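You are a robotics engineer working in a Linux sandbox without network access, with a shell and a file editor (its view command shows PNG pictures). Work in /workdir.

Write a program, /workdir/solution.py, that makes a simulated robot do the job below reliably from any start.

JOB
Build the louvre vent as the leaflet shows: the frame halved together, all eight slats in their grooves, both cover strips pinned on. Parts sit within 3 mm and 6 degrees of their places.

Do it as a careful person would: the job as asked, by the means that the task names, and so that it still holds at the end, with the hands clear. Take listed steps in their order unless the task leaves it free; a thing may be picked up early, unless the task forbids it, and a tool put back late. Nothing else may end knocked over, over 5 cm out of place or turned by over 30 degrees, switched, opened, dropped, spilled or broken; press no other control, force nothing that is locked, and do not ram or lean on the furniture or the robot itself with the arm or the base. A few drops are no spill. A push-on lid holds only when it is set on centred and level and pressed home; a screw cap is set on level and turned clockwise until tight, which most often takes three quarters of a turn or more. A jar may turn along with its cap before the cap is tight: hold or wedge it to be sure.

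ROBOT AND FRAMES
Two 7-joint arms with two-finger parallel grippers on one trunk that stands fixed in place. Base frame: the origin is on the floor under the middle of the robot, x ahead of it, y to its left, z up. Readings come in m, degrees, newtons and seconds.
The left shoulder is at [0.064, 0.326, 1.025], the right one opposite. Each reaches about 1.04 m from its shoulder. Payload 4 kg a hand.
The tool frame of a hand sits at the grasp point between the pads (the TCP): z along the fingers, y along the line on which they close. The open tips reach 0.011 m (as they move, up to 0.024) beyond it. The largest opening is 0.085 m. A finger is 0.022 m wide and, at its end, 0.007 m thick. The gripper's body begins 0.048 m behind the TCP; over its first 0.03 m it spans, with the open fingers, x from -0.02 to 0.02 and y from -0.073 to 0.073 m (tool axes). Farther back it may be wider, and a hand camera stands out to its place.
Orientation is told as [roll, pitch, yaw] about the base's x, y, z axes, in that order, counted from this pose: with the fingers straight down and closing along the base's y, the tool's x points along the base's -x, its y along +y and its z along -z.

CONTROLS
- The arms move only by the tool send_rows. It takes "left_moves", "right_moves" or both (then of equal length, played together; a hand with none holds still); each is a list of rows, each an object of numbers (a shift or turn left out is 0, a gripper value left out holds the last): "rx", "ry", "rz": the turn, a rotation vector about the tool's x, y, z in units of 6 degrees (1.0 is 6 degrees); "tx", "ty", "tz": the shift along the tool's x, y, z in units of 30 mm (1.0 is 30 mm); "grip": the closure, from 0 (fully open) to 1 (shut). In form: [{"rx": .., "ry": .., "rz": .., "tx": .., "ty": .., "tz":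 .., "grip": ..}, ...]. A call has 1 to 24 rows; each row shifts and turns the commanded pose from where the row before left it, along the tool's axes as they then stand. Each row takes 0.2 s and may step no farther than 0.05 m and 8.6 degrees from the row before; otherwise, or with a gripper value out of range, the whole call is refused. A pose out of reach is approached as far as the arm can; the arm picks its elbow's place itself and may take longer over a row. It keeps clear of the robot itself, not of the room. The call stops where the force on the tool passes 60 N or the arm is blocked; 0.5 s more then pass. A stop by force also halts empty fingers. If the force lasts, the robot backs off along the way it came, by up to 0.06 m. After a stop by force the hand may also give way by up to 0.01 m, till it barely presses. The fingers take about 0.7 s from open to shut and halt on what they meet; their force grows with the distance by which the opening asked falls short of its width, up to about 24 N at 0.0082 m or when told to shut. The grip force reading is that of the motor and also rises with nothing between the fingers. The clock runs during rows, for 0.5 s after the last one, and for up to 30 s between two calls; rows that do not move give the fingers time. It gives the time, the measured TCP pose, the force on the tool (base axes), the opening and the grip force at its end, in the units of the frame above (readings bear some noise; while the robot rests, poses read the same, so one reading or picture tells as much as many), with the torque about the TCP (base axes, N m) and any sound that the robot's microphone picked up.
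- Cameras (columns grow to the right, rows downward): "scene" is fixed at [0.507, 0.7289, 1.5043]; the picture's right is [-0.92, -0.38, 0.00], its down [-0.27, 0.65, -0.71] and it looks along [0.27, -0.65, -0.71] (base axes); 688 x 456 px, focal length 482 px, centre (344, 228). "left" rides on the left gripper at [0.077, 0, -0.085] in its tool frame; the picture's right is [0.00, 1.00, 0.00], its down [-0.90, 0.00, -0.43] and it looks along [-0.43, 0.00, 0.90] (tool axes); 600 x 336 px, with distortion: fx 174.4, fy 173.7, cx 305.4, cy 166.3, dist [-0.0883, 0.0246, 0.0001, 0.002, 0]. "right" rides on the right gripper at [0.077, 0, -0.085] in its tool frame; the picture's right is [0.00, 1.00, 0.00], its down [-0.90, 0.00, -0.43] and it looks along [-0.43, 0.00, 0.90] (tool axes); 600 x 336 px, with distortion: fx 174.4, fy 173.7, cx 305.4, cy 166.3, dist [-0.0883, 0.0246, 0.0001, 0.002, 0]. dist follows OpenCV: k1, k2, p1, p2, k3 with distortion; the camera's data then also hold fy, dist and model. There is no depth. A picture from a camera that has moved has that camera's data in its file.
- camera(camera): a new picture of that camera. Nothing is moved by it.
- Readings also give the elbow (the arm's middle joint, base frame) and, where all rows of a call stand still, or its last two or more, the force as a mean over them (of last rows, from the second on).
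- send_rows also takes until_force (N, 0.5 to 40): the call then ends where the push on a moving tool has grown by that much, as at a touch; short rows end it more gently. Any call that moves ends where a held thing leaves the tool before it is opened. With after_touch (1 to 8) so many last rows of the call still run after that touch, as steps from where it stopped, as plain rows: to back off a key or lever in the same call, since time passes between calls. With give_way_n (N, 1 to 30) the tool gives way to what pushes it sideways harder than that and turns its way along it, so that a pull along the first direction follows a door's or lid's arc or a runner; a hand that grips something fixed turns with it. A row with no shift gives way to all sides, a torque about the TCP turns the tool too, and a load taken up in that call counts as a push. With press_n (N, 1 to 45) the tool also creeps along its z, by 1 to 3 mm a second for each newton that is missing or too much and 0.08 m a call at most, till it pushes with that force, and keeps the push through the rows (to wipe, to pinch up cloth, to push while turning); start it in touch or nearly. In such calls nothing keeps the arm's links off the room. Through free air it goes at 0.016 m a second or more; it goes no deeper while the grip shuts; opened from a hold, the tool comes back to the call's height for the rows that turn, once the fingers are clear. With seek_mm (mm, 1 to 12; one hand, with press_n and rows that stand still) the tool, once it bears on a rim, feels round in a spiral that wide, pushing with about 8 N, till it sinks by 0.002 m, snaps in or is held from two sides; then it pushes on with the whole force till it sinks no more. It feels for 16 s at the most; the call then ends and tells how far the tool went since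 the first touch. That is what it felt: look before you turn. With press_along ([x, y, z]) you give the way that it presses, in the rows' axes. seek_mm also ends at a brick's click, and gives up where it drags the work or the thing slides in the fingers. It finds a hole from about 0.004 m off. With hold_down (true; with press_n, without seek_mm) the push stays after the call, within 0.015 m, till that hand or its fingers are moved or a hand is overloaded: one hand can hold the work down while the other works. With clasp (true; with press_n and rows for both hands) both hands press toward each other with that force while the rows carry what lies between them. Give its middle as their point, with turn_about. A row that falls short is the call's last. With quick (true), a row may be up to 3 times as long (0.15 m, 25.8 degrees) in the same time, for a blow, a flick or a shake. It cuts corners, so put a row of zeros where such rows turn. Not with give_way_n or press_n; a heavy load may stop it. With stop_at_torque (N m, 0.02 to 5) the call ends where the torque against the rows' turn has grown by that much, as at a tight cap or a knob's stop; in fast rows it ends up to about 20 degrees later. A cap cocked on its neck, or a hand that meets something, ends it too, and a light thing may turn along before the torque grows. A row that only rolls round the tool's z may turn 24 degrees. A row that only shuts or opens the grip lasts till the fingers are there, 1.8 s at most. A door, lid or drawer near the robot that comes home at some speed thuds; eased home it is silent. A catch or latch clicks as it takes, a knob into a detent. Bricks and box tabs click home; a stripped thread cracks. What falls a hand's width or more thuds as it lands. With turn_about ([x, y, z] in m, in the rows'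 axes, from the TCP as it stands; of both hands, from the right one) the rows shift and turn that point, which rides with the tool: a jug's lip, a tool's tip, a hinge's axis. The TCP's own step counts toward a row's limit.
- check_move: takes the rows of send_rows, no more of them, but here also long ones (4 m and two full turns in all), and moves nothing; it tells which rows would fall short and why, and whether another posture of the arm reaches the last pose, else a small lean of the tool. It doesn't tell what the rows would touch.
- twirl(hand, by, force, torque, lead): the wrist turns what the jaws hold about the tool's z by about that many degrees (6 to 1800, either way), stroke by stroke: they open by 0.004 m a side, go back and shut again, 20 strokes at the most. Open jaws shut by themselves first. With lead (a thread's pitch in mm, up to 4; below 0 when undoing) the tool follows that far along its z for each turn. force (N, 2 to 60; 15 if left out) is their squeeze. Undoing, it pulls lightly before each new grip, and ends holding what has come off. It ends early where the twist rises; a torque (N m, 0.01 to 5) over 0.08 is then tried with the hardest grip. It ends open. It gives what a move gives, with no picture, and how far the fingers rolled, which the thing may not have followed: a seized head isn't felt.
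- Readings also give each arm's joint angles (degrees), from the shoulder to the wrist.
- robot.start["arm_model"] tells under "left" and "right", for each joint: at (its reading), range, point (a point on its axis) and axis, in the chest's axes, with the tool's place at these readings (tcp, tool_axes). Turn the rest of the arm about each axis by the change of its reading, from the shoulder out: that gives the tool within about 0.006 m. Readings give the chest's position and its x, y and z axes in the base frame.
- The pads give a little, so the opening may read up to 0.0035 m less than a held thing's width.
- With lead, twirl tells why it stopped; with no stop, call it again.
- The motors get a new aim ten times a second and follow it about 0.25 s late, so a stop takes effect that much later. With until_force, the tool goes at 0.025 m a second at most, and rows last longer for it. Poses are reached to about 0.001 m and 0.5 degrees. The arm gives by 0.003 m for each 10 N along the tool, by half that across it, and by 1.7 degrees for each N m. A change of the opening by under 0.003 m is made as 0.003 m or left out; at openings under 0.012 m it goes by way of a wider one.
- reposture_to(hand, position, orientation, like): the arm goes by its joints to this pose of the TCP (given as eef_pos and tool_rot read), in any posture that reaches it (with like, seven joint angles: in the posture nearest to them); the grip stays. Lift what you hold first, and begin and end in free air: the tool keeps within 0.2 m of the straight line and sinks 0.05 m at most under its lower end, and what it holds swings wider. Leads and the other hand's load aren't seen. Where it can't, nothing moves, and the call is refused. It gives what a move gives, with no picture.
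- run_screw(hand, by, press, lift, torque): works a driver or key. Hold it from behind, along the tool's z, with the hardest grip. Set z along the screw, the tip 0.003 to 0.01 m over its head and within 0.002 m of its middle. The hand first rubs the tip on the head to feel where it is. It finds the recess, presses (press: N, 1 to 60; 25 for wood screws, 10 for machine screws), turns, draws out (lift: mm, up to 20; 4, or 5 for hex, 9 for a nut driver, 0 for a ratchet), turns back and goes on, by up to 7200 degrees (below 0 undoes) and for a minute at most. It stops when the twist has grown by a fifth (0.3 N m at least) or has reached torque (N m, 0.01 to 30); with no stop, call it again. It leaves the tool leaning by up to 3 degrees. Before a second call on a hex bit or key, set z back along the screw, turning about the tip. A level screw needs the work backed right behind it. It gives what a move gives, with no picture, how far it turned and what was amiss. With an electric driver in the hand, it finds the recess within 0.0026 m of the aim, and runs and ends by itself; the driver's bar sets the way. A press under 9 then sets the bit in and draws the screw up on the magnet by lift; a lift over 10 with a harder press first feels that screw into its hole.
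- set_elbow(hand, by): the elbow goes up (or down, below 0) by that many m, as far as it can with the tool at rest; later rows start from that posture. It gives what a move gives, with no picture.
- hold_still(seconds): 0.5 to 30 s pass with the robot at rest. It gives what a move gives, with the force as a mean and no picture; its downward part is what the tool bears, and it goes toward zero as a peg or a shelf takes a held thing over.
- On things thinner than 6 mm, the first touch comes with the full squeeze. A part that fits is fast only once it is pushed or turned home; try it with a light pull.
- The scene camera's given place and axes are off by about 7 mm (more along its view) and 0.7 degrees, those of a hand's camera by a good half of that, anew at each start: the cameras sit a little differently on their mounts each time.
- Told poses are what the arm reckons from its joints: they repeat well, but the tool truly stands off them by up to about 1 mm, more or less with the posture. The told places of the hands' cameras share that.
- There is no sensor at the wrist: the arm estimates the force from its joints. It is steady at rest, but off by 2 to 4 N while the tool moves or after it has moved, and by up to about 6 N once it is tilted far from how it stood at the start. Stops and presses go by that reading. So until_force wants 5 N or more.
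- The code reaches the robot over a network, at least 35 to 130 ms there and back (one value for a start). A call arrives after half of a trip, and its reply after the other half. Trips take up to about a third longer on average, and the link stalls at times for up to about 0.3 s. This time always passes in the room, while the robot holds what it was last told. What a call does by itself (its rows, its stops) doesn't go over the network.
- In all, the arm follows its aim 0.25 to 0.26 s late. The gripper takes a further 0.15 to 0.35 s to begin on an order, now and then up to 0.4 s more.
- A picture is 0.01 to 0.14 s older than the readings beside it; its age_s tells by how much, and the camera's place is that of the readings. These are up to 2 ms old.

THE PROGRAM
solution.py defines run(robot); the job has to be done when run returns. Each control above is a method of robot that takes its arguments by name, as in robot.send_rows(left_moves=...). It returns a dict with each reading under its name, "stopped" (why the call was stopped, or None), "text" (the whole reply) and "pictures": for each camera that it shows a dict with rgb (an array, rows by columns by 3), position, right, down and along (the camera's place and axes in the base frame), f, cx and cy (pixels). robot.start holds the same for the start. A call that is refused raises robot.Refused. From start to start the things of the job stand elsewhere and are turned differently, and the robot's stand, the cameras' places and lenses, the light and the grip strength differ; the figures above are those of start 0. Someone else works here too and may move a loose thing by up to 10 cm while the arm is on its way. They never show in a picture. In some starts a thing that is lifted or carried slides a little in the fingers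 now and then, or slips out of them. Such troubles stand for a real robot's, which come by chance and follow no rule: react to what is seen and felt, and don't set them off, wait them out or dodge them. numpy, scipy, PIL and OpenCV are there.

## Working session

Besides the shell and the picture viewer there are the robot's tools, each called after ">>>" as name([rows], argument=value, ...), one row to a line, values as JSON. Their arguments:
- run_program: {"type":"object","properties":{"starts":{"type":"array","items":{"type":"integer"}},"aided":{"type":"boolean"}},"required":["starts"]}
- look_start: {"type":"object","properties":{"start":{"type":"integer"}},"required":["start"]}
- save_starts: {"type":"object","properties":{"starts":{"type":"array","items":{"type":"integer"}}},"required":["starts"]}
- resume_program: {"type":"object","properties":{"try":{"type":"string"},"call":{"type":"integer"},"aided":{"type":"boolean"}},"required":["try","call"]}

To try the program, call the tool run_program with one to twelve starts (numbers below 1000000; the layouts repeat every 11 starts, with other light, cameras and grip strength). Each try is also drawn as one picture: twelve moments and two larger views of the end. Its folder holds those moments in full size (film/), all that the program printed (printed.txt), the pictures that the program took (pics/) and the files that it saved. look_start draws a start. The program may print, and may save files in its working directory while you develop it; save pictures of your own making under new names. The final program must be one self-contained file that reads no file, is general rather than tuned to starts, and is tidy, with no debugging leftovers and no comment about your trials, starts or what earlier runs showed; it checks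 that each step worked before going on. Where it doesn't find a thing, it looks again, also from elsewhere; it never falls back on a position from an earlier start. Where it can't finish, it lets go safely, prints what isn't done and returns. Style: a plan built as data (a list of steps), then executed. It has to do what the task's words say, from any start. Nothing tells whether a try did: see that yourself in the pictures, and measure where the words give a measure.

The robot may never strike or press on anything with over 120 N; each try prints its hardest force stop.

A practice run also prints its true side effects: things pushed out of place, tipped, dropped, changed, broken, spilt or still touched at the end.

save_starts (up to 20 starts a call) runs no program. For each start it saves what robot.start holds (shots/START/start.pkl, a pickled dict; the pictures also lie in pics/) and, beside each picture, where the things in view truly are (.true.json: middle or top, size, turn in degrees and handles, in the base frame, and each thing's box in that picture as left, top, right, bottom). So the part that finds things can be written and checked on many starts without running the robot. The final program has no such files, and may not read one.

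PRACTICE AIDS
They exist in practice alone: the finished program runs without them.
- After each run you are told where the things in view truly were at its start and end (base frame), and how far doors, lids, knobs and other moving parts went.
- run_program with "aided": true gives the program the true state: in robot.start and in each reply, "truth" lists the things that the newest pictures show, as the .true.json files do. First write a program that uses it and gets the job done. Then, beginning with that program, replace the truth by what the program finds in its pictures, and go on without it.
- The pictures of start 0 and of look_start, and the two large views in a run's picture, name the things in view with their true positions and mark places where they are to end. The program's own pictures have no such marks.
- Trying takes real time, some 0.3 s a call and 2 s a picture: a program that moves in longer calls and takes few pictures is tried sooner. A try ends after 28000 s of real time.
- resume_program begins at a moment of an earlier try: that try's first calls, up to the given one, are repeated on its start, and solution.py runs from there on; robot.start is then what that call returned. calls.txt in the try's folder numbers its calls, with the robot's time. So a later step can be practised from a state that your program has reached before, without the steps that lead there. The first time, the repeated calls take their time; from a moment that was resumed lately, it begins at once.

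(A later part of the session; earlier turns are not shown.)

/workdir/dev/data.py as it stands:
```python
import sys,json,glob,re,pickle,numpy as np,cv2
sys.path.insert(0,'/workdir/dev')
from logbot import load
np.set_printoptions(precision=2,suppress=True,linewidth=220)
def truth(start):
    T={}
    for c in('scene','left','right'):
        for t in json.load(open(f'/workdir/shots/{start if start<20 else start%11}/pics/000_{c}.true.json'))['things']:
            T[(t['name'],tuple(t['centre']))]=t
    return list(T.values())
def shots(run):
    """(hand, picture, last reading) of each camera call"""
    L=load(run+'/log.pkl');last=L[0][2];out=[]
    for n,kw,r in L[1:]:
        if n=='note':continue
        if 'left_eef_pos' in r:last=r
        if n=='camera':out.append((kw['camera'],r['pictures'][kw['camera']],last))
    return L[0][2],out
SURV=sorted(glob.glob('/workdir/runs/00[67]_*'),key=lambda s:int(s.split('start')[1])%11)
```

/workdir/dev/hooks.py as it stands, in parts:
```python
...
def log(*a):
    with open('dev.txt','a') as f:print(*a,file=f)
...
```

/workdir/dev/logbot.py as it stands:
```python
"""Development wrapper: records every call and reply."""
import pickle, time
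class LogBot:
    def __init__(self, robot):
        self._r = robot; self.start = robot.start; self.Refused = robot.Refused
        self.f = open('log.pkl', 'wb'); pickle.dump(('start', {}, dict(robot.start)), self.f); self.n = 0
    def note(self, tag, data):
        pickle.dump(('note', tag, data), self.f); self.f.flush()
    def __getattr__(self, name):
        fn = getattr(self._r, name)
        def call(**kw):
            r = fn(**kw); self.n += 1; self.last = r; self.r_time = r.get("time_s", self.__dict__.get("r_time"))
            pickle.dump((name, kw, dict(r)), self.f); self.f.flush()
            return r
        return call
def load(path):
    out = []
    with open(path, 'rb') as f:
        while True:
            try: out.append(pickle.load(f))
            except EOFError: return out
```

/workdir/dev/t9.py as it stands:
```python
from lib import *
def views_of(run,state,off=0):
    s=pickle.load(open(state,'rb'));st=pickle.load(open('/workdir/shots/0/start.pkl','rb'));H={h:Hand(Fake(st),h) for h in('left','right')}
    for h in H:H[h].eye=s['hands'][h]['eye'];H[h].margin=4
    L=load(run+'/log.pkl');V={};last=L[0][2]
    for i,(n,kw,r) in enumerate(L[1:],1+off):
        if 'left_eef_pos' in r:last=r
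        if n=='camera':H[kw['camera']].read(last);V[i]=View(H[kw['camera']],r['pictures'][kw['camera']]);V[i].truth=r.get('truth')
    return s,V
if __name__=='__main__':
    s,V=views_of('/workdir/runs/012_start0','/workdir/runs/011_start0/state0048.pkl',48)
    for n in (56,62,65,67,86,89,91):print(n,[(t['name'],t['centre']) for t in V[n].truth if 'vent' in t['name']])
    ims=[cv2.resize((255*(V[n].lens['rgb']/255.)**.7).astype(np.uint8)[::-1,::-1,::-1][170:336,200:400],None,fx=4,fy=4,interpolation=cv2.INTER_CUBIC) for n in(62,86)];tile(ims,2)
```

```bash
cd /workdir; cat src/e_hand.py src/f_job.py
```

```text
# ---------------------------------------------------------------- hands

SHOULDER = {'left': (60, 330, 1025), 'right': (60, -330, 1025)}
WRIST = 309.0        # from the tool's origin back to the wrist
REACH = 700.0        # from shoulder to wrist, with some to spare
JITTER = np.diag(np.square([0.33] * 3 + [0.16] * 3))  # of the arm about its commanded pose


def stretch(name, tool):
    return norm(carry(tool, (0, 0, -WRIST)) - SHOULDER[name])


class Hand:
    """One arm with its gripper and camera. Goals are given in the table's coordinates."""

    def __init__(self, robot, name):
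        self.robot, self.name = robot, name
        self.load, self.grip = None, None  # the held part and its pose in the tool's axes
        self.warp, self.margin = np.eye(4), 12
        self.read(robot.start, anchor=True)
        picture = robot.start['pictures'][name]
        self.eye = shift(*(1000 * np.array(picture['position']) - self.pose[:3, 3]) @ camera_axes(picture))

    def read(self, reply, anchor=False):
        value = lambda key: np.array(reply[f'{self.name}_{key}'], float)
        self.pose = shift(*1000 * value('eef_pos')) @ turn('xyz', value('tool_rot')) @ DOWN
        self.width, self.force = 1000 * value('width'), value('contact_force')
        if anchor:
            self.aim, self.doubt = self.pose, JITTER
        if self.load:
            self.load.pose = self.pose @ self.grip

    @property
    def at(self):
        """The commanded pose."""
        return inv(self.warp) @ self.aim

    @property
    def load_at(self):
        """Where the held part is."""
        return inv(self.warp) @ self.load.pose

    def view(self):
        return View(self, self.robot.camera(camera=self.name)['pictures'][self.name])

    def reposture(self, goal, like):
        angles = Rotation.from_matrix((goal @ DOWN)[:3, :3]).as_euler('xyz', degrees=True)
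        self.read(self.robot.reposture_to(hand=self.name, position=(goal[:3, 3] / 1000).tolist(),
                                          orientation=angles.tolist(), like=list(like)), anchor=True)

    def send(self, rows, **options):
        reply = self.robot.send_rows(**{f'{self.name}_moves': rows}, **options)
        self.read(reply, anchor=bool(reply['stopped']))
        if self.load and self.width < self.load.shape.size[:2].min() - 4:
            self.lost, self.load = self.load, None
            raise Trouble(f'the {self.lost.name} slipped out of the fingers: ' + str(reply['stopped']))
        return reply['stopped']

    def fingers(self, opening):
        self.send([{'grip': 1 - opening / 85}])

    def move(self, *goals, opening=None, pace=45.0, contact=False, **options):
        """Goes through the goals at pace mm a row. Returns why the arm stopped early, if it did."""
        poses = [self.aim]
        for goal in goals:
            start, goal = poses[-1], self.warp @ goal
            way = untwist(inv(start) @ goal)
            count = int(max(norm(way[:3]) / pace, norm(way[3:]) / 8)) + 1
            poses += [blend(start, goal, (index + 1) / count) for index in range(count)]
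        rows = [dict(zip(('tx', 'ty', 'tz', 'rx', 'ry', 'rz'), (untwist(inv(a) @ b) / [30, 30, 30, 6, 6, 6]).tolist()))
                for a, b in zip(poses, poses[1:])]
        if opening is not None:
            rows[0]['grip'] = 1 - opening / 85
        for first in range(0, len(rows), 24):
            stopped = self.send(rows[first:first + 24], **options)
            if stopped:
                return stopped
        self.follow(poses[-1], contact)
        return None

    def follow(self, aim, contact):
        """Rows add to a commanded pose that is never told, so it is filtered from the readings in free air."""
        back = inv(aim) @ self.aim
        spread = np.kron(np.eye(2), back[:3, :3])
        spread[:3, 3:] = np.radians(np.cross(back[:3, 3], back[:3, :3].T).T)
        self.aim, self.doubt = aim, spread @ self.doubt @ spread.T + 0.02 * JITTER
        if not contact:
            error = untwist(inv(aim) @ self.pose)
            if error @ np.linalg.solve(self.doubt + JITTER, error) > 150:
                self.aim, self.doubt = self.pose, JITTER
            else:
                gain = self.doubt @ inv(self.doubt + JITTER)
                self.aim, self.doubt = aim @ twist(gain @ error), self.doubt - gain @ self.doubt

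    def bring(self, *poses, **options):
        """Moves the held part through the poses."""
        return self.move(*(pose @ inv(self.grip) for pose in poses), **options)


# ---------------------------------------------------------------- the job

HOME = {'left': (shift(480, 360, 1020) @ stance(20), (-27, 26, -60, 79, 22, 88, 135)),
        'right': (shift(480, -400, 1020) @ stance(-60), (-15, 18, -25, 90, 8, 75, 115))}
# Where the hands look from: x, y, height over the table, yaw, lean, roll.
SURVEY = {'right': [(660, -130, 210, 0, 12, 0), (700, -250, 140, -20, 30, 15), (690, -380, 200, -90, 0, 12),
                    (720, -260, 130, -170, -25, 0), (690, -70, 160, -90, -20, 15)],
          'left': [(660, 290, 210, 0, 12, 0), (680, 390, 190, 90, 0, -12), (720, 330, 120, 10, 28, -15),
                   (660, 60, 130, -10, 25, 35)]}
RACK_FLOOR = 7.5
NUDGES = [(0, 0), (1.2, 0), (-1.2, 0), (0, 1.2), (0, -1.2)]


def grasp(shape, x, y, depth, yaw, lean):
    """A tool pose in a part's axes with the finger tips that deep under its top."""
    return shift(x, y, shape.size[2] - depth) @ stance(yaw, lean) @ shift(z=-24)


END_GRASP = grasp(END, -15, 0, 20, 0, 28)
SLAT_GRASP = grasp(SLAT, -20, 0, 12, 0, 28)


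STRIP_GRASP = grasp(STRIP, 0, -12, 5.5, -90, -24)
PIN_GRASP = grasp(PIN, 0, 0, 8, 0, 20)
SEAT = shift(z=24.2) @ turn('x', SLANT) @ shift(z=-21)  # of a slat, from the bar that spans the sides at its middle


def slack(grip):
    """The ways, in its own axes, in which a pinched part can slide and turn between the pads."""
    across = abs(grip[1, :3]) > 0.7
    return np.r_[~across, across]


class Job:
    def __init__(self, robot):
        self.robot = robot
        self.left, self.right = Hand(robot, 'left'), Hand(robot, 'right')
        self.table = 740.0  # a first guess; the survey measures it
        self.far, self.near = Part('far side', FAR_SIDE), Part('near side', NEAR_SIDE)
        self.ends = [Part(f'end {i + 1}', END) for i in range(2)]
        self.slats = [Part(f'slat {i + 1}', SLAT) for i in range(8)]
        self.strips = [Part(f'cover strip {i + 1}', STRIP) for i in range(2)]
        self.pins = [Part(f'pin {i + 1}', PIN) for i in range(4)]
        self.block = Part('pin block', BLOCK)
        self.parts = [self.far, self.near, *self.ends, *self.slats, *self.strips, *self.pins, self.block]
        self.frame = Part('frame', FRAME)  # where the vent is built; once it is halved together, its parts ride on it

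    # ------------------------------------------------------------ finding things

    def survey(self):
        """Finds all parts and the true places of the hands' cameras."""
        for hand in (self.right, self.left):
            hand.reposture(*HOME[hand.name])
        views = []
        for hand in (self.right, self.left):
            for x, y, z, *angles in SURVEY[hand.name]:
                hand.move(shift(x, y, self.table + z) @ stance(*angles), opening=0)
                views.append(hand.view())
            self.park(hand)
        boards = [part for part in self.parts if part.shape is not PIN]
        flat = [self.far, self.near, *self.ends, *self.strips]
        for reaches, freedom in (((12, 9, 6, 4, 2.5, 2), (30, 30, 10, 0.01, 0.01, 10)), ((5, 3, 2, 2), UNKNOWN)):
            for view in views:
                view.warp = np.eye(4)
            self.identify(views)
            tally = fit(views, dict.fromkeys(boards, freedom), self.parts, reaches, calibrate=True)
            self.table = np.mean([part.pose[2, 3] for part in flat])
        for part in boards:
            if not confirmed(tally[part]):
                raise Trouble(f'the {part.name} was not found')
        self.stand_pins()
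        self.frame.pose = self.choose_site(table_edge(views, self.table))
        self.left.margin = self.right.margin = 4

    def identify(self, views):
        found = []

        def take(shape, top, count, order, **options):
            poses = []
            for pose in find_bars(views, shape, self.table + top, **options):
                if len(poses) < count and all(clearance(shape, pose, other) > -4 for other in found):
                    poses.append(pose)
                    found.append(Part('', shape, pose))
            if len(poses) < count:
                raise Trouble('not all parts were found')
            return sorted(poses, key=lambda pose: -pose[order, 3])

        self.far.pose, self.near.pose = take(FAR_SIDE, HEIGHT, 2, 0)
        self.ends[0].pose, self.ends[1].pose = take(END, HEIGHT, 2, 1)
        self.strips[0].pose, self.strips[1].pose = take(STRIP, 12, 2, 1, headings=range(-135, -44, 3))
        rack, = take(SLAT, RACK_FLOOR + 42, 1, 1, row=SLAT_ROW)
        for slat, y in zip(self.slats, SLAT_ROW):
            slat.pose = rack @ shift(y=y)
        self.block.pose, = take(BLOCK, 20, 1, 1)
        self.stand_pins()

    def stand_pins(self):
        for pin, y in zip(self.pins, PIN_ROW):
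            pin.pose, pin.base = self.block.pose @ shift(0, y, 10), self.block

    def choose_site(self, edge):
        """A free place for the vent at which both arms reach all that they have to."""
        things = [*self.ends, *self.strips, self.slats[0], self.block]

        def cost(site):
            room = min(clearance(FRAME, site, thing) for thing in things)
            front = carry(site, [(-104, -164, 0), (-104, 164, 0)])[:, 0].min() - edge
            reach = max(stretch('left', site @ shift(y=SLAT_ROW[0]) @ SEAT @ shift(z=55) @ SLAT_GRASP),
                        stretch('right', site @ shift(0, JOINT_Y, 55) @ END_GRASP))
            return reach + 5 * max(0, 25 - room) + 5 * max(0, 10 - front) + 0.5 * abs(heading(site))

        return min((shift(x, y, self.table) @ turn('z', angle) for x in range(620, 711, 10)
                    for y in range(-40, 51, 10) for angle in range(-21, 4, 3)), key=cost)

    def look(self, hand, loose, reaches=(6, 4, 2.5, 2)):
        """Measures the loose parts and the hand's load in a new picture. Returns those that were not where expected."""
        view, loose = hand.view(), dict(loose)
        if hand.load and hand.load.shape not in (SLAT, PIN):
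            loose[hand.load] = np.where(slack(hand.grip), 4, 0.4)
        before = {part: part.pose for part in [*self.parts, self.frame]}
        tally = fit([view], loose, self.parts, reaches)
        missed = [part for part in loose if len(part.shape.edges) and not confirmed(tally[part])]
        self.note(view, loose, before, tally)
        for part in missed:
            part.pose = before[part]
        hand.warp = view.warp
        if hand.load:
            hand.grip = inv(hand.pose) @ hand.load.pose
        return missed

    def span(self, y, inset=0.0):
        """The pose of a bar from the near side to the far side at their own Y."""
        far, near = carry(self.far.pose, (-inset, y, 0)), carry(self.near.pose, (inset, y, 0))
        return shift(*(far + near) / 2) @ turn('z', np.degrees(np.arctan2(*(far - near)[1::-1])))

    def look_at_frame(self, hand, loose=()):
        return self.look(hand, {self.frame: STANDING, self.near: STILL, self.far: RACKING, **dict(loose)})

    def note(self, *args):
        pass

    # ------------------------------------------------------------ handling things

    def park(self, hand):
        self.travel(hand, HOME[hand.name][0])

    def travel(self, hand, goal, **options):
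        """Goes to the goal over everything that stands on the table."""
        raised = lambda pose: shift(z=max(0, self.table + 125 - pose[2, 3])) @ pose
        if hand.move(raised(hand.at), raised(goal), goal, **options):
            raise Trouble(f'the {hand.name} arm was stopped on its way')

    def pick(self, hand, part, hold, opening, tilt=np.eye(4)):
        """Takes the part with the tool at hold, in the part's axes."""
        tool = lambda rise: part.pose @ tilt @ shift(z=rise) @ hold
        self.travel(hand, tool(55), opening=opening)
        if self.look(hand, {self.block if part.shape is PIN else part: STANDING}):
            raise Trouble(f'the {part.name} is not where it was')
        hand.move(tool(30))
        if hand.move(tool(0), until_force=10):
            raise Trouble(f'the fingers met something at the {part.name}')
        off = untwist(hold @ inv(hand.pose) @ hand.warp @ part.pose @ tilt)
        hand.fingers(0)
        if abs(hand.width - part.shape.size[:2].min() + 1) > 3:
            raise Trouble(f'the {part.name} was not caught')
        hand.load, hand.grip, part.base = part, inv(hold) @ twist(off * slack(inv(hold))), None
        part.pose = hand.pose @ hand.grip

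    def release(self, hand, opening):
        part = hand.load
        part.pose, hand.load = hand.load_at, None
        hand.fingers(opening)

    def level(self, pose, z=0.0):
        """The pose set upright at a height over the table."""
        return shift(*pose[:2, 3], self.table + z) @ turn('z', heading(pose))

    # ------------------------------------------------------------ the sides

    def move_side(self, side, goal, beside=()):
        """Carries a side, just clear of the table, to the pose that goal() gives."""
        hand = self.right
        for y, roll in [(-20, 0), (-50, 0)] + [(-60, roll) for roll in range(4, 29, 2)]:
            hold = grasp(side.shape, 0, y, 24 - roll / 4, -90, -24)
            tilt = shift(-10) @ turn('y', -roll) @ shift(10)
            if stretch('right', side.pose @ tilt @ shift(z=55) @ hold) < REACH + 10:
                break
        self.pick(hand, side, hold, 40 + roll, tilt)
        hand.bring(shift(z=6) @ hand.load_at, pace=10)
        hand.bring(shift(z=6) @ goal(), pace=20)
        self.look(hand, dict.fromkeys(beside, STANDING))
        hand.bring(shift(z=3) @ goal(), pace=10)
        hand.bring(shift(z=-0.7) @ goal(), pace=3, contact=True)
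        self.release(hand, 40)
        side.pose = self.level(side.pose)
        hand.move(shift(z=50) @ hand.at)
        self.look(hand, dict.fromkeys([side, *beside], STANDING))

    def lay_far_side(self):
        goal = self.frame.pose @ shift(JOINT_X)
        if min(clearance(FAR_SIDE, blend(self.far.pose, goal, share), self.near) for share in (0, 0.5, 1)) < 45:
            self.move_side(self.near, lambda: self.frame.pose @ shift(-JOINT_X))
        self.move_side(self.far, lambda: goal)

    def lay_near_side(self):
        self.move_side(self.near, lambda: self.far.pose @ shift(-2 * JOINT_X), [self.far])

    # ------------------------------------------------------------ the ends

    def fit_end(self, end, y):
        """The joints have no lead-in, so the end is tilted into the sides' notches and then slid until it drops."""
        hand = self.right
        self.pick(hand, end, END_GRASP, 30)
        hand.move(shift(z=60) @ hand.at, pace=20)
        joint = lambda: self.level(shift(*self.span(y)[:3, 3]) @ turn('z', heading(self.near.pose)))
        self.travel(hand, joint() @ shift(z=52) @ END_GRASP, pace=30)
        self.look(hand, dict.fromkeys([self.near, self.far], STILL))
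        tilted = lambda tilt, across, z: joint() @ shift(-3, across - 10, z) @ turn('x', tilt) @ shift(y=10)
        hand.bring(tilted(15, 3, 48), pace=10)
        hand.bring(tilted(15, 3, 41.4), pace=3)
        if hand.bring(tilted(15, -1, 41.4), tilted(10, -2, 41.4), tilted(5, -3, 41.4), tilted(0, -4, 41),
                      tilted(0, -4, 36), tilted(0, 0.3, 30), tilted(0, 0, 25), pace=2, until_force=10, contact=True):
            raise Trouble(f'the {end.name} does not go into its notches')
        self.release(hand, 30)
        hand.move(shift(z=30) @ hand.at)
        tip = lambda x, z: joint() @ shift(-104 - 9.7 + x, 0, z) @ stance(0, 28) @ shift(z=-24)
        hand.move(tip(-8, 85), opening=0)
        hand.move(tip(-8, 52))
        hand.move(tip(2, 36), pace=1, until_force=10, contact=True)
        hand.move(tip(-8, 40), tip(-8, 85))
        end.pose = joint()
        top = lambda z: joint() @ shift(0, 0, z + 5.2) @ stance(0, 28) @ shift(z=-24)
        hand.move(top(75))
        hand.move(top(42), pace=4, until_force=12, contact=True)
        self.note_pin(inv(top(44)) @ inv(hand.warp) @ hand.pose)
        self.measure_frame(y / 2)

    def measure_frame(self, y=0):
        hand = self.right
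        self.travel(hand, self.span(y) @ shift(z=130) @ stance(-90, -20))
        self.look(hand, dict.fromkeys([self.near, self.far, *self.ends], STANDING), (9, 6, 4, 2.5, 2))

    def close_frame(self):
        self.frame.pose = self.span(0)
        for part in (self.near, self.far, *self.ends):
            part.base = self.frame
        self.park(self.right)

    # ------------------------------------------------------------ the slats

    def fit_slat(self, slat, y):
        hand = self.left
        self.pick(hand, slat, SLAT_GRASP, 16)
        hand.move(shift(z=55) @ hand.at, pace=15)
        seat = lambda x, across, short: self.span(y, 7) @ SEAT @ shift(x, across, short)
        self.travel(hand, seat(0, 1.5, 56) @ SLAT_GRASP, pace=30)
        short = 24 if y == SLAT_ROW[0] else 12
        for x, _ in NUDGES:
            self.look_at_frame(hand)
            hand.bring(seat(x, 1.5, 51), pace=10)
            stopped = hand.bring(seat(x, 1.5, 45), seat(x, -1, 45), seat(x, -0.8, 38), seat(x, -0.3, short), pace=2, until_force=10, contact=True)
            if not stopped:
                break
            hand.bring(seat(x, 1.5, 56), pace=10)
        else:
            raise Trouble(f'the {slat.name} does not go into its grooves')
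        self.release(hand, 12)
        hand.move(seat(0, 0, 50) @ SLAT_GRASP, pace=15)
        slat.pose, slat.base = seat(0, 0, 0), self.frame
        self.look_at_frame(hand, {slat: (1, 0.3, 3, 0.5, 2, 0.3)})

    # ------------------------------------------------------------ the cover strips and their pins

    def fit_strip(self, strip, side):
        hand = self.right
        self.pick(hand, strip, STRIP_GRASP, 40)
        hand.move(shift(z=60) @ hand.at, pace=20)
        self.travel(hand, side.pose @ shift(z=HEIGHT + 10) @ STRIP_GRASP, pace=30)
        self.look_at_frame(hand)
        hand.bring(side.pose @ shift(z=HEIGHT + 3), pace=10)
        hand.bring(side.pose @ shift(z=HEIGHT - 0.7), pace=3, contact=True)
        self.release(hand, 40)
        strip.pose, strip.base = self.level(strip.pose, HEIGHT), self.frame
        hand.move(shift(z=50) @ hand.at)
        self.look_at_frame(hand, {strip: STANDING})

    def fit_pin(self, pin, strip, y):
        hand = self.left
        self.pick(hand, pin, PIN_GRASP, 26)
        hand.move(shift(z=40) @ hand.at, pace=10)
        spot = lambda z: shift(*carry(strip.pose, (0, y, z))) @ turn('z', -20)
        self.travel(hand, spot(22) @ PIN_GRASP, pace=30)
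        self.look_at_frame(hand, {strip: (1, 1, 0.01, 0.01, 0.01, 0.3)})
        hand.bring(spot(15), pace=10)
        hand.bring(spot(-14), pace=2, until_force=20, contact=True)
        self.note_pin(inv(spot(0)) @ hand.load_at)
        self.release(hand, 26)
        pin.base = self.frame
        hand.move(shift(z=40) @ hand.at)


def confirmed(tally):
    """Whether a fit found enough of a part's lengthwise and crosswise edges."""
    (long_found, long_shown), (cross_found, cross_shown) = tally
    return long_found >= max(6, 0.6 * long_shown) and cross_found >= 0.5 * cross_shown
```

```bash
cd /workdir; cat dev/hooks.py; cat dev/exp5.py; echo ------; cat dev/finder.py; echo -------; cat dev/finder2.py
```

```text
# ================================================================ development hooks
import sys, pickle, os, time, traceback
sys.path.insert(0,'/workdir/dev')
from logbot import LogBot
np.set_printoptions(precision=2,suppress=True,linewidth=200)
def draw(view,parts,loose,scale=1.5,reach=2):
    im=(255*(view.lens['rgb']/255.)**.75).astype(np.uint8)[...,::-1];im=cv2.resize(im,None,fx=scale,fy=scale,interpolation=cv2.INTER_CUBIC)
    c,_=cv2.findContours(cv2.resize(view.free,None,fx=scale,fy=scale,interpolation=0),cv2.RETR_LIST,cv2.CHAIN_APPROX_NONE);cv2.drawContours(im,c,-1,(255,128,0),1)
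    for p in [p for p in loose if len(p.shape.edges)]:
        m=Match(view,p,parts,reach)
        if not len(m.edges):continue
        e,P,_=m.misfit();uv=view.project(P)
        for u,w,ee in zip(uv,m.weight,e):
            cv2.circle(im,tuple(((u+.5)*scale*8-4).astype(int)),9,(0,255,0) if w>.3 and abs(ee)<1 else (0,0,255),-1,cv2.LINE_AA,3)
    return im[::-1,::-1].copy()
def log(*a):
    with open('dev.txt','a') as f:print(*a,file=f)
class Dev(Job):
    def note(self,view,loose,before,tally):
        n=self.robot.n
        cv2.imwrite(f'fit{n:04d}.jpg',draw(view,self.parts,loose))
        log(f'[{n}] look',view.hand.name,'warp',untwist(inv(view.camera)@view.warp@view.camera))
        for p in loose:log('      ',p.name,'HELD' if p is view.hand.load else '',untwist(inv(before[p])@p.pose),tally[p].astype(int).tolist(),'' if confirmed(tally[p]) or not len(p.shape.edges) else 'MISSED')
        for p in ([view.hand.load] if view.hand.load else [])+[p for p in loose if p is not view.hand.load and p.base is None and len(p.shape.edges)]:log('       TRUE',p.name,self.true_error(p,view))
    def true_error(self,p,view=None):
        T=self.robot.last.get('truth') or []
        key={FAR_SIDE:'far',NEAR_SIDE:'near',END:'vent end',STRIP:'strip',SLAT:'slat',PIN:'pin',BLOCK:'block'}[p.shape]
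        pose=inv(view.warp)@p.pose if view and p is view.hand.load else p.pose
        c=carry(pose,(0,0,p.shape.size[2]/2));E=[(np.array(t['centre'])*1000-c,t) for t in T if key in t['name']]
        if not E:return None
        e,t=min(E,key=lambda e:norm(e[0]));return (e@pose[:3,:3]).round(1),'BIG' if norm(e)>2.5 else '',{k:v for k,v in t.items() if k not in('name','centre','box','size')} if norm(e)>2.5 else ''
    def note_pin(self,p):log('   PIN',untwist(p))
    def debug(self,hand):
        v=hand.view();cv2.imwrite(f'fit{self.robot.n:04d}.jpg',draw(v,[],[]));log(f'[{self.robot.n}] picture')
    def state(self):
        ref=lambda v:('@',v.name) if isinstance(v,Part) else [ref(x) for x in v] if isinstance(v,list) else v
        return dict(parts={p.name:{k:ref(v) for k,v in vars(p).items() if k!='shape'} for p in self.parts+[self.frame]},
            job={k:ref(v) for k,v in vars(self).items() if k not in('robot','left','right')},
            hands={h.name:{k:ref(v) for k,v in vars(h).items() if k!='robot'} for h in(self.left,self.right)})
    def save(self,tag=''):
        n=self.robot.n;pickle.dump(self.state(),open(f'state{n:04d}.pkl','wb'));log(f'[{n}] ==== {tag}')
    def restore(self,path):
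        s=pickle.load(open(path,'rb'));P={p.name:p for p in self.parts+[self.frame]}
        de=lambda v:P[v[1]] if isinstance(v,tuple) and len(v)==2 and isinstance(v[0],str) and v[0]=='@' else [de(x) for x in v] if isinstance(v,list) else v
        for n,d in s['parts'].items():vars(P[n]).update({k:de(v) for k,v in d.items()})
        vars(self).update({k:de(v) for k,v in s['job'].items()})
        for h in(self.left,self.right):vars(h).update({k:de(v) for k,v in s['hands'][h.name].items()})
        self.robot.n=int(path[-8:-4])
def resumed(robot,path):
    robot=LogBot(robot);st=dict(robot.start);st['pictures']=pickle.load(open('/workdir/shots/0/start.pkl','rb'))['pictures']
    r=pickle.load(open('/workdir/shots/0/start.pkl','rb'));r.update(st);robot.start=r
    j=Dev(robot);j.restore(path);return j
_move=Hand.move
def _logged(self,*goals,**kw):
    s=_move(self,*goals,**kw)
    log(f'[{self.robot.n}]   move',self.name,self.pose[:3,3].round(1),'err',untwist(inv(self.warp@goals[-1])@self.pose),'F',self.force,'w %.1f'%self.width,'st %d'%stretch(self.name,self.pose),s or '')
    return s
Hand.move=_logged
def run(robot):
    j=Dev(LogBot(robot))
    plan=[('survey',j.survey),('far',j.lay_far_side),('near',j.lay_near_side),('end1',lambda:j.fit_end(j.ends[0],140)),('end2',lambda:j.fit_end(j.ends[1],-140)),('frame',j.close_frame)]
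    plan+=[(s.name,lambda s=s,y=y:j.fit_slat(s,y)) for s,y in zip(j.slats,SLAT_ROW[::-1])]+[('park',lambda:j.park(j.left))]
    plan+=[(s.name,lambda s=s,y=y:j.fit_strip(s,y)) for s,y in zip(j.strips,(j.far,j.near))]+[('park',lambda:j.park(j.right))]
    plan+=[(p.name,lambda p=p,s=s,y=y:j.fit_pin(p,s,y)) for p,(s,y) in zip(j.pins,[(s,y) for s in j.strips for y in(-140,140)])]+[('park',lambda:j.park(j.left))]
    for name,f in plan:
        try:f();j.save(name)
        except Trouble as e:
            log('TROUBLE',name,e);print(name,e)
            h=j.left if name[:3] in('sla','pin') else j.right
            log('   at',h.pose[:3,3]);j.debug(h);j.robot.camera(camera='scene')
            if h.load:j.release(h,h.width+10)
            h.move(shift(z=60)@h.at)
            if name[:3] not in('sla','pin'):return
------
from t9 import *
import time
RACK=Shape((96,236,22),RED,[],[[(-48,-118,0),(48,118,8)]]+[[(-48,max(-118,y-10),0),(48,min(118,y+10),22)] for y in 29*(np.arange(9)-4)])
PIN.boxes=np.array([[(-7,-7,26),(7,7,38)],[(-3.6,-3.6,0),(3.6,3.6,26)]],float)
def cast(eye,rays,parts,table):
    """How far each ray runs, and the number of the face that it meets."""
    far=np.where(rays[...,2]<0,(table-eye[2])/np.minimum(rays[...,2],-1e-6),1e4);face=np.full(far.shape,-1)
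    for i,part in enumerate(parts):
        start,way=carry(inv(part.pose),eye),np.moveaxis(rays@part.pose[:3,:3]+1e-9,-1,0)
        for low,high in part.shape.boxes:
            a,b=(low-start)[:,None,None]/way,(high-start)[:,None,None]/way
            enter=np.minimum(a,b);t=enter.max(0)
            hit=(t>0)&(t<np.maximum(a,b).min(0))&(t<far-1e-3)
            far[hit]=t[hit];face[hit]=3*i+enter[:,hit].argmax(0)
    return far,face
def rays_of(view):
    L=view.lens;h,w=view.free.shape
    grid=np.stack(np.meshgrid(np.arange(w),np.arange(h)),-1).astype(np.float32)
    xy=cv2.undistortPoints(grid.reshape(-1,1,2),np.array([[L['f'],0,L['cx']],[0,L['fy'],L['cy']],[0,0,1]]),np.array(L['dist'])).reshape(h,w,2)
    r=np.dstack([xy,np.ones((h,w))])@view.camera[:3,:3].T
    return r/norm(r,axis=-1,keepdims=True)
def world(run,n):
    s=pickle.load(open(f'{run}/state{n:04d}.pkl','rb'))
    sh=lambda k:FAR_SIDE if 'far' in k else NEAR_SIDE if 'near' in k else END if 'end' in k else SLAT if 'slat' in k else STRIP if 'strip' in k else BLOCK if 'block' in k else PIN
    P={k:Part(k,sh(k),v['pose']) for k,v in s['parts'].items() if k!='frame'}
    s0=pickle.load(open(sorted(glob.glob(run+'/state*'))[0],'rb'))
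    P['rack']=Part('rack',RACK,s0['parts']['slat 1']['pose']@shift(y=-SLAT_ROW[0],z=-7.5))
    return P,s['job']['table']
def cases():
    for run in sorted(glob.glob('/workdir/runs/017_*')):
        _,V=views_of(run,sorted(glob.glob(run+'/state*'))[0])
        for l in open(run+'/dev.txt'):
            m=re.match(r'GATHER (slat \d) .*?\[(.*?)\] \[(.*?)\]',l)
            if m:
                ns=eval(m[2]);yield run,m[1],[V[n] for n in ns],np.array(m[3].split(),float),ns[-1]
if __name__=='__main__':
    ims=[]
    for run,name,views,spot,n in cases():
        if name!='slat 2':continue
        P,table=world(run,n);parts=[p for k,p in P.items() if k!=name]
        v=views[0];t=time.time();far,face=cast(v.camera[:3,3],rays_of(v),parts,table);print(time.time()-t)
        im=np.log(cv2.GaussianBlur(v.image,(0,0),1)+4);ch=np.dstack([im[...,0]-im[...,1],im[...,1]-im[...,2],im[...,1]])
        ok=(v.free>0)&(far<400);T=np.median(ch[ok&(face<0)],0);ch-=T
        print(run,'table',T)
        for sh,nm in((None,'table'),(SLAT,'slat'),(END,'end'),(NEAR_SIDE,'near'),(RACK,'rack'),(BLOCK,'block'),(PIN,'pin'),(STRIP,'strip')):
            m=ok&(np.isin(face//3,[i for i,p in enumerate(parts) if p.shape is sh]) if sh else face<0);m=cv2.erode(m.astype(np.uint8),np.ones((5,5)))>0
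            if m.any():print('  ',nm,m.sum(),np.percentile(ch[m],[10,50,90],axis=0).T.round(2).tolist())
        y=ch[...,1]-ch[...,0];ims+=[np.clip(np.dstack([128+400*y,128+400*y,128+400*y]),0,255).astype(np.uint8)[::-1,::-1],np.clip(np.dstack([128+500*(ch[...,0]+.5*ch[...,1])]*3),0,255).astype(np.uint8)[::-1,::-1]]
        e=cv2.morphologyEx((face+1).astype(np.uint8),cv2.MORPH_GRADIENT,np.ones((2,2)))>0;o=v.lens['rgb'][...,::-1].copy();o[e]=(0,255,0);ims.append(o[::-1,::-1])
    tile(ims,3)
-------
from finder import *
for sh,t in((SLAT,(-.03,.17)),(STRIP,(.03,.18)),(PIN,(-.04,.28)),(BLOCK,(.03,.16)),(END,(.2,.135)),(FAR_SIDE,(.2,.135)),(NEAR_SIDE,(.2,.135)),(RACK,(.12,.12))):sh.tint=t
def skin(boxes,spacing):
    """Samples of the boxes' outer faces and edges: rows of point, two normals (equal on a face) and the area or length."""
    rows=[]
    for low,high in boxes:
        counts=np.maximum(np.round((high-low)/spacing),1)
        inner=[low[k]+(np.arange(counts[k])+.5)*(high-low)[k]/counts[k] for k in range(3)]
        for signs in itertools.product((-1,0,1),repeat=3):
            normals=np.diag(signs)[np.nonzero(signs)]
            if len(normals) in(1,2):
                size=np.prod(((high-low)/counts)[np.equal(signs,0)])
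                rows+=[[*point,*normals[0],*normals[-1],size] for point in itertools.product(*[(inner[k],[high[k]],[low[k]])[s] for k,s in enumerate(signs)])]
    rows=np.array(rows);point,a,b=rows[:,:3],rows[:,3:6],rows[:,6:9]
    inside=lambda p:((boxes[:,0]<p[:,None])&(p[:,None]<boxes[:,1])).all(2).any(1)
    return rows[~inside(point+.2*a-.1*b)&~inside(point+.2*b-.1*a)]
class Evidence:
    def __init__(s,view,shape,parts,table):
        s.view=view
        far,face=cast(view.camera[:3,3],rays_of(view),parts,table)
        logs=np.log(cv2.GaussianBlur(view.image,(0,0),.7)+4);tint=logs[...,:2]-logs[...,1:]
        tint-=np.median(tint[(view.free>0)&(face<0)&(far<350)],0)
        expected=np.array([p.shape.tint for p in parts]+[(0,0)])[face//3]
        s.gain=np.tanh((((tint-expected)**2).sum(2)-((tint-shape.tint)**2).sum(2))/.012).astype(np.float32)
        gx,gy=(cv2.Sobel(np.dstack([logs[...,1],2.5*tint]),-1,k,1-k)/8 for k in(1,0))
        tensor=np.dstack([(gx*gx-gy*gy).sum(2),(2*gx*gy).sum(2)])
        power=norm(tensor,axis=2)
        tensor*=(power/(cv2.dilate(power,np.ones((3,3)))+.03**2)**2)[...,None]
        s.new=(cv2.morphologyEx((face+1).astype(np.uint8),cv2.MORPH_GRADIENT,np.ones((3,3)))==0).astype(np.float32)
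        s.tensor=tensor;s.far=np.where(view.free>0,far,0).astype(np.float32)
        s.gain-=norm(tensor,axis=2)*.6
    def blur(s,sigma):
        soft=lambda im:cv2.GaussianBlur(im,(0,0),sigma)
        new=.3+.7*s.new[...,None]
        s.maps=np.dstack([s.far,soft(s.gain),soft(s.tensor*new)*(.5+sigma)]).astype(np.float32)
    def score(s,poses,rows):
        into=(inv(s.view.camera)@poses).astype(np.float32);rows=rows.astype(np.float32)
        turned=lambda v:v@into[:,:3,:3].transpose(0,2,1)
        points=turned(rows[:,:3])+into[:,None,:3,3];distance=norm(points,axis=2)
        facing=-np.minimum(*((turned(rows[:,k:k+3])*points).sum(2) for k in(3,6)))/distance
        px=s.view.project(points);m=sample(s.maps,px)
        seen=(facing>0)&(distance<m[...,0]+4)
        tangent=np.cross(rows[:,3:6],rows[:,6:9]);edge=tangent.any(1)
        d=s.view.project(points[:,edge]+turned(tangent[edge]))-px[:,edge];dx,dy=d[...,0],d[...,1];l=np.hypot(dx,dy)+1e-6
        value=m[...,1]*facing*.12
        value[:,edge]=((dy*dy-dx*dx)*m[:,edge,2]-2*dx*dy*m[:,edge,3])/l-.2*l
        return (seen*value)@rows[:,9]
def search(views,shape,parts,table,spot,radius=130,rng=np.random.default_rng(0),N=200000,verbose=False):
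    t0=time.time()
    ev=[Evidence(v,shape,parts,table) for v in views]
    rows=skin(shape.boxes,10);mid=np.array([0,0,shape.size[2]/2]);rows[:,:3]-=mid
    def score(poses,rows):
        return np.concatenate([sum(e.score(c,rows) for e in ev) for c in np.array_split(poses,len(poses)//3000+1)])
    poses=np.tile(np.eye(4),(N,1,1))
    poses[:,:3,:3]=Rotation.from_euler('xyz',np.c_[rng.uniform(-180,180,N),rng.normal(0,8,N),np.where(rng.random(N)<.6,rng.normal(0,20,N),rng.uniform(-180,180,N))],degrees=True).as_matrix()
    poses[:,:2,3]=spot+rng.normal(0,radius/2.5,(N,2));poses[:,2,3]=table+abs(poses[:,2,:3])@shape.size/2+rng.uniform(0,50,N)
    for e in ev:e.blur(4)
    t1=time.time()
    few=rows[rng.choice(len(rows),32,replace=False)]
    poses=poses[np.argsort(-score(poses,few))[:5000]]
    t2=time.time()
    span=np.array([8,4,4,12,3,3.])
    for sigma,keep,tries,rounds,step in((4,150,12,6,1),(2,40,25,8,.5),(1,8,80,8,.25),(.6,3,150,8,.1)):
        for e in ev:e.blur(sigma)
        poses=poses[np.argsort(-score(poses,rows))]
        out=[]
        for p in poses:
            if all(norm((p-q)[:3,3])>4*step or abs(p[:3,1]@q[:3,1])<.98 for q in out):out.append(p)
            if len(out)==keep:break
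        poses=np.array(out);keep=len(out)
        for _ in range(rounds):
            d=rng.normal(0,1,(keep,tries,6))*span*step*rng.choice([0,.4,1.2],(keep,tries,6));d[:,0]=0
            D=np.tile(np.eye(4),(keep,tries,1,1));D[...,:3,3]=d[...,:3];D[...,:3,:3]=Rotation.from_rotvec(d[...,3:].reshape(-1,3),degrees=True).as_matrix().reshape(keep,tries,3,3)
            T=poses[:,None]@D;S=score(T.reshape(-1,4,4),rows).reshape(keep,tries)
            poses=T[np.arange(keep),S.argmax(1)];best=S.max(1)
        if verbose:print('   ',sigma,np.sort(-best)[:8].round(0))
    if verbose:print('    time',t1-t0,t2-t1,time.time()-t2)
    return poses[best.argmax()]@shift(*-mid),best.max()/len(views),ev
def overlay(v,shape,pose):
    im=(255*(v.lens['rgb']/255.)**.75).astype(np.uint8)[...,::-1].copy();r=skin(shape.boxes,3);r=r[np.cross(r[:,3:6],r[:,6:9]).any(1)]
    for u in v.project(carry(inv(v.camera)@pose,r[:,:3])):cv2.circle(im,tuple((u*8).astype(int)),5,(255,0,0),-1,cv2.LINE_AA,3)
    return im[::-1,::-1]
if __name__=='__main__':
    ims=[];known={}
    for run,name,views,spot,n in cases():
        if name!='slat 2' and run[-1] in'34':continue
        P,table=world(run,n)
        for (r,k),p in known.items():
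            if r==run:P[k].pose=p
        parts=[p for k,p in P.items() if k!=name]
        pose,sc,ev=search(views,SLAT,parts,table,spot,verbose=True);known[run,name]=pose
        c=carry(pose,(0,0,21));T=min((t for v in views for t in v.truth if 'slat' in t['name']),key=lambda t:norm(np.array(t['centre'])*1000-c))
        print(run[-6:],name,len(views),'score %.0f'%sc,'err',np.array(T['centre'])*1000-c,'yaw %.1f'%heading(pose),T['yaw'],'tilt %.1f'%np.degrees(np.arccos(abs(pose[2,2]))),T['tilt'])
        ims.append(overlay(views[0],SLAT,pose))
    tile(ims,3)
```

View /workdir/start0/pics/000_scene.png

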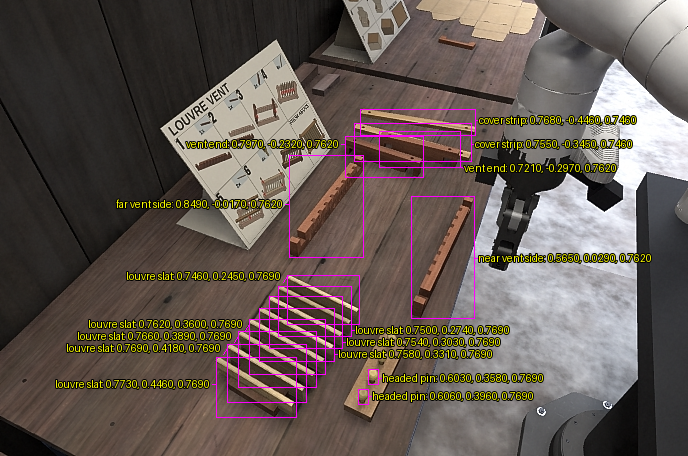

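```bash
cd /workdir; cat dev/rack.py; cat dev/logbot.py; cat dev/track.py; cat dev/t9.py | head -40; for r in 015_start3 015_start4 015_start5 015_start6; do python dev/rack.py runs/$r 2>&1 | tail -4; done; grep -h TROUBLE runs/01[2-6]*/dev.txt | cut -c1-220; python - <<'E'
import json,glob
for s in range(0,20,3):
    t=json.load(open(glob.glob(f'/workdir/shots/{s}/pics/*scene*.true.json')[0]))
    t=t if isinstance(t,list) else t.get('things',t)
    print(s,[ (x['name'],x['centre'][2]) for x in t if 'near' in x['name']])
print([x for x in t if 'pin' in x['name']][:1], set(x['name'] for x in t))
E
```

```text
from lib import *
for run in sys.argv[1:]:
    out=[]
    for f in sorted(glob.glob(run+'/state*')):
        s=pickle.load(open(f,'rb'))['parts'];d=untwist(inv(s['far side']['pose'])@s['near side']['pose']);out.append('%.1f'%d[1])
    print(run[-10:],' '.join(out))
"""Development wrapper: records every call and reply."""
import pickle, time
class LogBot:
    def __init__(self, robot):
        self._r = robot; self.start = robot.start; self.Refused = robot.Refused
        self.f = open('log.pkl', 'wb'); pickle.dump(('start', {}, dict(robot.start)), self.f); self.n = 0
    def note(self, tag, data):
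        pickle.dump(('note', tag, data), self.f); self.f.flush()
    def __getattr__(self, name):
        fn = getattr(self._r, name)
        def call(**kw):
            r = fn(**kw); self.n += 1; self.last = r; self.r_time = r.get("time_s", self.__dict__.get("r_time"))
            pickle.dump((name, kw, dict(r)), self.f); self.f.flush()
            return r
        return call
def load(path):
    out = []
    with open(path, 'rb') as f:
        while True:
            try: out.append(pickle.load(f))
            except EOFError: return out
import sys,glob
sys.path.insert(0,'/workdir/dev')
from logbot import load
run=sorted(glob.glob(f'/workdir/runs/{sys.argv[1]}*'))[-1];key=sys.argv[2];last=set()
for i,(n,kw,r) in enumerate(load(run+'/log.pkl')):
    T={(tuple(t['centre']),t['yaw'],t.get('tilt')) for t in r.get('truth') or [] if key in t['name']}
    if T-last:print(i,n,r.get('time_s'),sorted(T-last))
    last|=T
from lib import *
def views_of(run,state,off=0):
    s=pickle.load(open(state,'rb'));st=pickle.load(open('/workdir/shots/0/start.pkl','rb'));H={h:Hand(Fake(st),h) for h in('left','right')}
    for h in H:H[h].eye=s['hands'][h]['eye'];H[h].margin=4
    L=load(run+'/log.pkl');V={};last=L[0][2]
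    for i,(n,kw,r) in enumerate(L[1:],1+off):
        if 'left_eef_pos' in r:last=r
        if n=='camera':H[kw['camera']].read(last);V[i]=View(H[kw['camera']],r['pictures'][kw['camera']]);V[i].truth=r.get('truth')
    return s,V
if __name__=='__main__':
    s,V=views_of('/workdir/runs/012_start0','/workdir/runs/011_start0/state0048.pkl',48)
    for n in (56,62,65,67,86,89,91):print(n,[(t['name'],t['centre']) for t in V[n].truth if 'vent' in t['name']])
    ims=[cv2.resize((255*(V[n].lens['rgb']/255.)**.7).astype(np.uint8)[::-1,::-1,::-1][170:336,200:400],None,fx=4,fy=4,interpolation=cv2.INTER_CUBIC) for n in(62,86)];tile(ims,2)
015_start3 -20.9 -57.8 -0.7 0.6 0.2 0.2 0.6 0.4 -0.5 -0.6 -0.6 -0.7 -1.2 -0.9 -0.9 -0.9 -0.9 -0.9 -0.9 -0.9 -0.9 -0.9 -0.9
015_start4 52.6 -0.4 0.0 0.5 0.7 0.7 1.6 1.2 1.0 0.6 0.4 -0.4 -0.8 -0.6 -0.6 -0.2 -0.2 -0.2 -0.2 -0.2 -0.2 -0.2 -0.2
015_start5 -53.3 -36.5 0.0 -1.5 0.9 0.9 2.3 2.1 0.7 -0.6 -1.2 -1.8 -2.5 -2.6 -2.6 -2.4 -2.4 -2.4 -2.4 -2.4 -2.4 -2.4 -2.4
015_start6 -34.9 0.0 -0.6 0.3 1.7 1.7 2.2 1.7 1.3 1.5 -0.2 -0.3 -0.2 -0.6 -0.6 -0.8 -0.8 -0.8 -0.8 -0.8 -0.8 -0.8 -0.8
TROUBLE slat 1 the slat 1 slipped out of the fingers: stopped in row 4 (left hand): the held thing left the tool; the commanded pose is now the measured one
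TROUBLE slat 4 the slat 4 slipped out of the fingers: stopped in row 7 (left hand): the held thing left the tool; the commanded pose is now the measured one
TROUBLE end2 the end 2 slipped out of the fingers: stopped in row 2 (right hand): the held thing left the tool; the commanded pose is now the measured one
CYCLE 0 TROUBLE lift2 1.9 the slat 1 slipped out of the fingers: stopped in row 2 (left hand): the held thing left the tool; the commanded pose is now the measured one
0 [('near vent side', 0.762)]
3 [('near vent side', 0.762)]
6 [('near vent side', 0.762)]
9 [('near vent side', 0.762)]
12 [('near vent side', 0.762)]
15 [('near vent side', 0.762)]
18 [('near vent side', 0.762)]
[{'name': 'headed pin', 'centre': [0.615, 0.399, 0.769], 'size': [0.016, 0.016, 0.038], 'yaw': -90.0, 'tilt': 0, 'foot_top_z': [0.75, 0.788], 'box': [228, 146, 234, 154]}] {'louvre slat', 'vent end', 'near vent side', 'far vent side', 'headed pin', 'cover strip'}
```

```bash
cd /workdir; ls runs/015_start5 | grep -v -E '^(fit|state)' ; ls runs/015_start5/film | head -20; tail -5 runs/015_start5/calls.txt; cat dev/lib.py; python - <<'E'
import sys,glob,numpy as np
sys.path.insert(0,'/workdir/dev')
from logbot import load
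for run in sorted(glob.glob('/workdir/runs/015_*')):
    out=[]
    for i,(n,kw,r) in enumerate(load(run+'/log.pkl')):
        T={t['name']:t for t in (r.get('truth') or [])} if n=='camera' else {}
        if 'near vent side' in T and 'far vent side' in T:
            a,b=T['near vent side'],T['far vent side'];d=(np.array(b['centre'])-a['centre'])*1000;y=np.radians(a['yaw']%180-90)
            if abs(np.hypot(*d[:2])-160)<4:out.append('%d:%.1f'%(i,-d[0]*np.sin(y)+d[1]*np.cos(y)))
    print(run[-6:],' '.join(out))
print(a,b)
E
```

```text
calls.txt
dev.txt
film
film.png
log.pkl
pics
printed.txt
solution.py
00_0s.png
01_34s.png
02_64s.png
03_90s.png
04_115s.png
05_144s.png
06_172s.png
07_215s.png
08_256s.png
09_318s.png
10_375s.png
11_460s.png
268 452.0 s send_rows
269 455.6 s send_rows
270 456.9 s send_rows
271 457.7 s send_rows
272 460.1 s send_rows
import glob
exec(''.join(open(f).read() for f in sorted(glob.glob('/workdir/src/[a-z]_*.py'))))
from data import *
class Fake:
    def __init__(s,start):s.start=start
def load_views(run):
    s,S=shots(run);H={h:Hand(Fake(s),h) for h in('left','right')};V=[]
    for h,p,r in S:
        H[h].read(r);V.append(View(H[h],p))
    return H,V
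def draw(view,parts,loose=None,scale=2,reach=2):
    im=(255*(view.lens['rgb']/255.)**.75).astype(np.uint8)[...,::-1];im=cv2.resize(im,None,fx=scale,fy=scale,interpolation=cv2.INTER_CUBIC)
    c,_=cv2.findContours(cv2.resize(view.free,None,fx=scale,fy=scale,interpolation=0),cv2.RETR_LIST,cv2.CHAIN_APPROX_NONE);cv2.drawContours(im,c,-1,(255,128,0),1)
    for p in loose or parts:
        m=Match(view,p,parts,reach)
        if not len(m.edges):continue
        e,P,_=m.misfit();uv=view.project(P)
        for u,w,ee in zip(uv,m.weight,e):
            cv2.circle(im,tuple(((u+.5)*scale*8-4).astype(int)),9,(0,255,0) if w>.3 and abs(ee)<1 else (0,0,255),-1,cv2.LINE_AA,3)
    return im[::-1,::-1].copy()
def tile(ims,cols,out='/workdir/v/a.png'):
    ims=list(ims)
    while len(ims)%cols:ims.append(ims[0]*0)
    cv2.imwrite(out,np.vstack([np.hstack(ims[i:i+cols]) for i in range(0,len(ims),cols)]))
start0 43:-0.4 48:-0.3 50:-0.3 56:-0.3 69:-0.2 71:-0.2 77:-0.2 90:-2.3 93:-2.3 98:-2.3 99:-2.3 102:-2.3 108:-2.3 113:-2.3 115:-2.3 121:-2.3 126:-2.3 128:-2.3 134:-2.3 135:-2.3 138:-2.3 144:-2.3 149:-2.3 151:-2.3 157:-2.3 162:-1.3 164:-1.3 170:-1.3 175:-1.3 177:-1.3 183:-1.3 188:-0.3 191:-0.3 197:-0.3 202:-0.3 204:-0.3 210:-0.3 215:-0.3 218:-0.3 224:-0.3 230:-0.3 236:-0.3 242:-0.3 248:-0.3 254:-1.3 260:-1.3
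start1 43:-1.0 48:-2.0 50:-2.0 56:-1.1 61:-1.0 63:-1.0 69:-1.0 82:0.2 84:0.2 90:0.2 91:0.2
start3 43:0.7 48:0.8 50:0.8 56:0.8 69:1.6 71:1.6 77:1.6 90:-0.3 93:-0.3 99:-0.3 104:-0.3 106:-0.3 112:-0.3 117:-0.3 119:-0.3 125:-0.3 130:-0.2 132:-0.2 138:-0.2 143:-0.2 145:-0.2 151:-0.2 156:0.8 158:0.8 164:0.8 169:0.8 171:0.8 177:0.8 182:0.8 184:0.8 190:0.8 195:0.8 198:0.8 204:0.8 209:0.8 211:0.8 217:0.8 222:0.8 225:0.8 231:0.8 237:0.8 243:0.8 249:-0.2 255:-0.2 261:0.7 267:0.7
start4 43:-0.3 48:0.7 50:0.7 56:-0.4 61:0.6 63:0.6 69:0.6 82:0.9 84:0.9 90:0.9 103:-0.3 106:-0.3 112:-0.3 117:0.7 119:0.7 125:0.7 130:0.7 132:0.7 138:0.7 143:0.7 145:0.7 151:0.7 156:0.7 158:0.7 164:0.7 169:-0.3 171:-0.3 177:-0.3 182:0.7 184:0.7 190:0.7 195:0.7 197:0.7 203:0.7 208:0.7 211:0.7 217:0.7 222:0.7 224:0.7 230:0.7 235:0.7 238:0.7 244:0.7 250:0.7 256:0.7 262:0.7 268:0.7 274:0.7 280:0.7
start5 43:0.4 48:0.2 50:0.2 56:0.2 69:1.3 71:1.3 77:1.3 90:-0.6 93:-0.6 99:-0.6 104:-0.6 106:-0.6 112:-0.6 117:-0.6 119:-0.6 125:-0.6 130:-0.6 132:-0.6 138:-0.6 143:0.4 145:0.4 151:0.4 156:0.4 158:0.4 164:0.4 169:1.3 171:1.3 177:1.3 182:1.3 184:1.3 190:1.3 195:1.3 198:1.3 204:1.3 209:1.3 211:1.3 217:1.3 222:1.3 225:1.3 231:1.3 237:1.3 243:1.3 249:2.3 255:2.3 261:1.3 267:1.3
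start6 4:46.2 6:46.2 8:46.2 10:46.2 12:46.2 15:46.2 17:46.2 19:46.2 21:46.2 24:46.2 43:1.3 48:0.0 50:0.0 56:-0.1 61:-0.1 63:-0.1 69:-0.1 82:0.8 84:0.8 90:0.8 103:-2.9 106:-2.9 112:-2.9 117:-2.9 119:-2.9 125:-2.9 130:-2.9 132:-2.9 138:-2.9 143:-2.9 145:-2.9 151:-2.9 156:-2.9 158:-2.9 164:-2.9 169:-2.9 171:-2.9 177:-2.9 182:-2.9 184:-2.9 190:-2.9 195:-2.9 197:-2.9 203:-2.9 208:-2.0 211:-2.0 217:-2.0 222:-2.0 224:-2.0 230:-2.0 235:-2.0 238:-2.0 244:-2.0 250:-2.0 256:-2.0 262:-1.0 268:-1.0 274:-1.0 280:-1.0
{'name': 'near vent side', 'centre': [0.583, 0.035, 0.762], 'size': [0.328, 0.02, 0.044], 'yaw': -99.0, 'tilt': 0, 'foot_top_z': [0.74, 0.784]} {'name': 'far vent side', 'centre': [0.741, 0.009, 0.762], 'size': [0.328, 0.02, 0.044], 'yaw': -100.0, 'tilt': 0, 'foot_top_z': [0.74, 0.784]}
```

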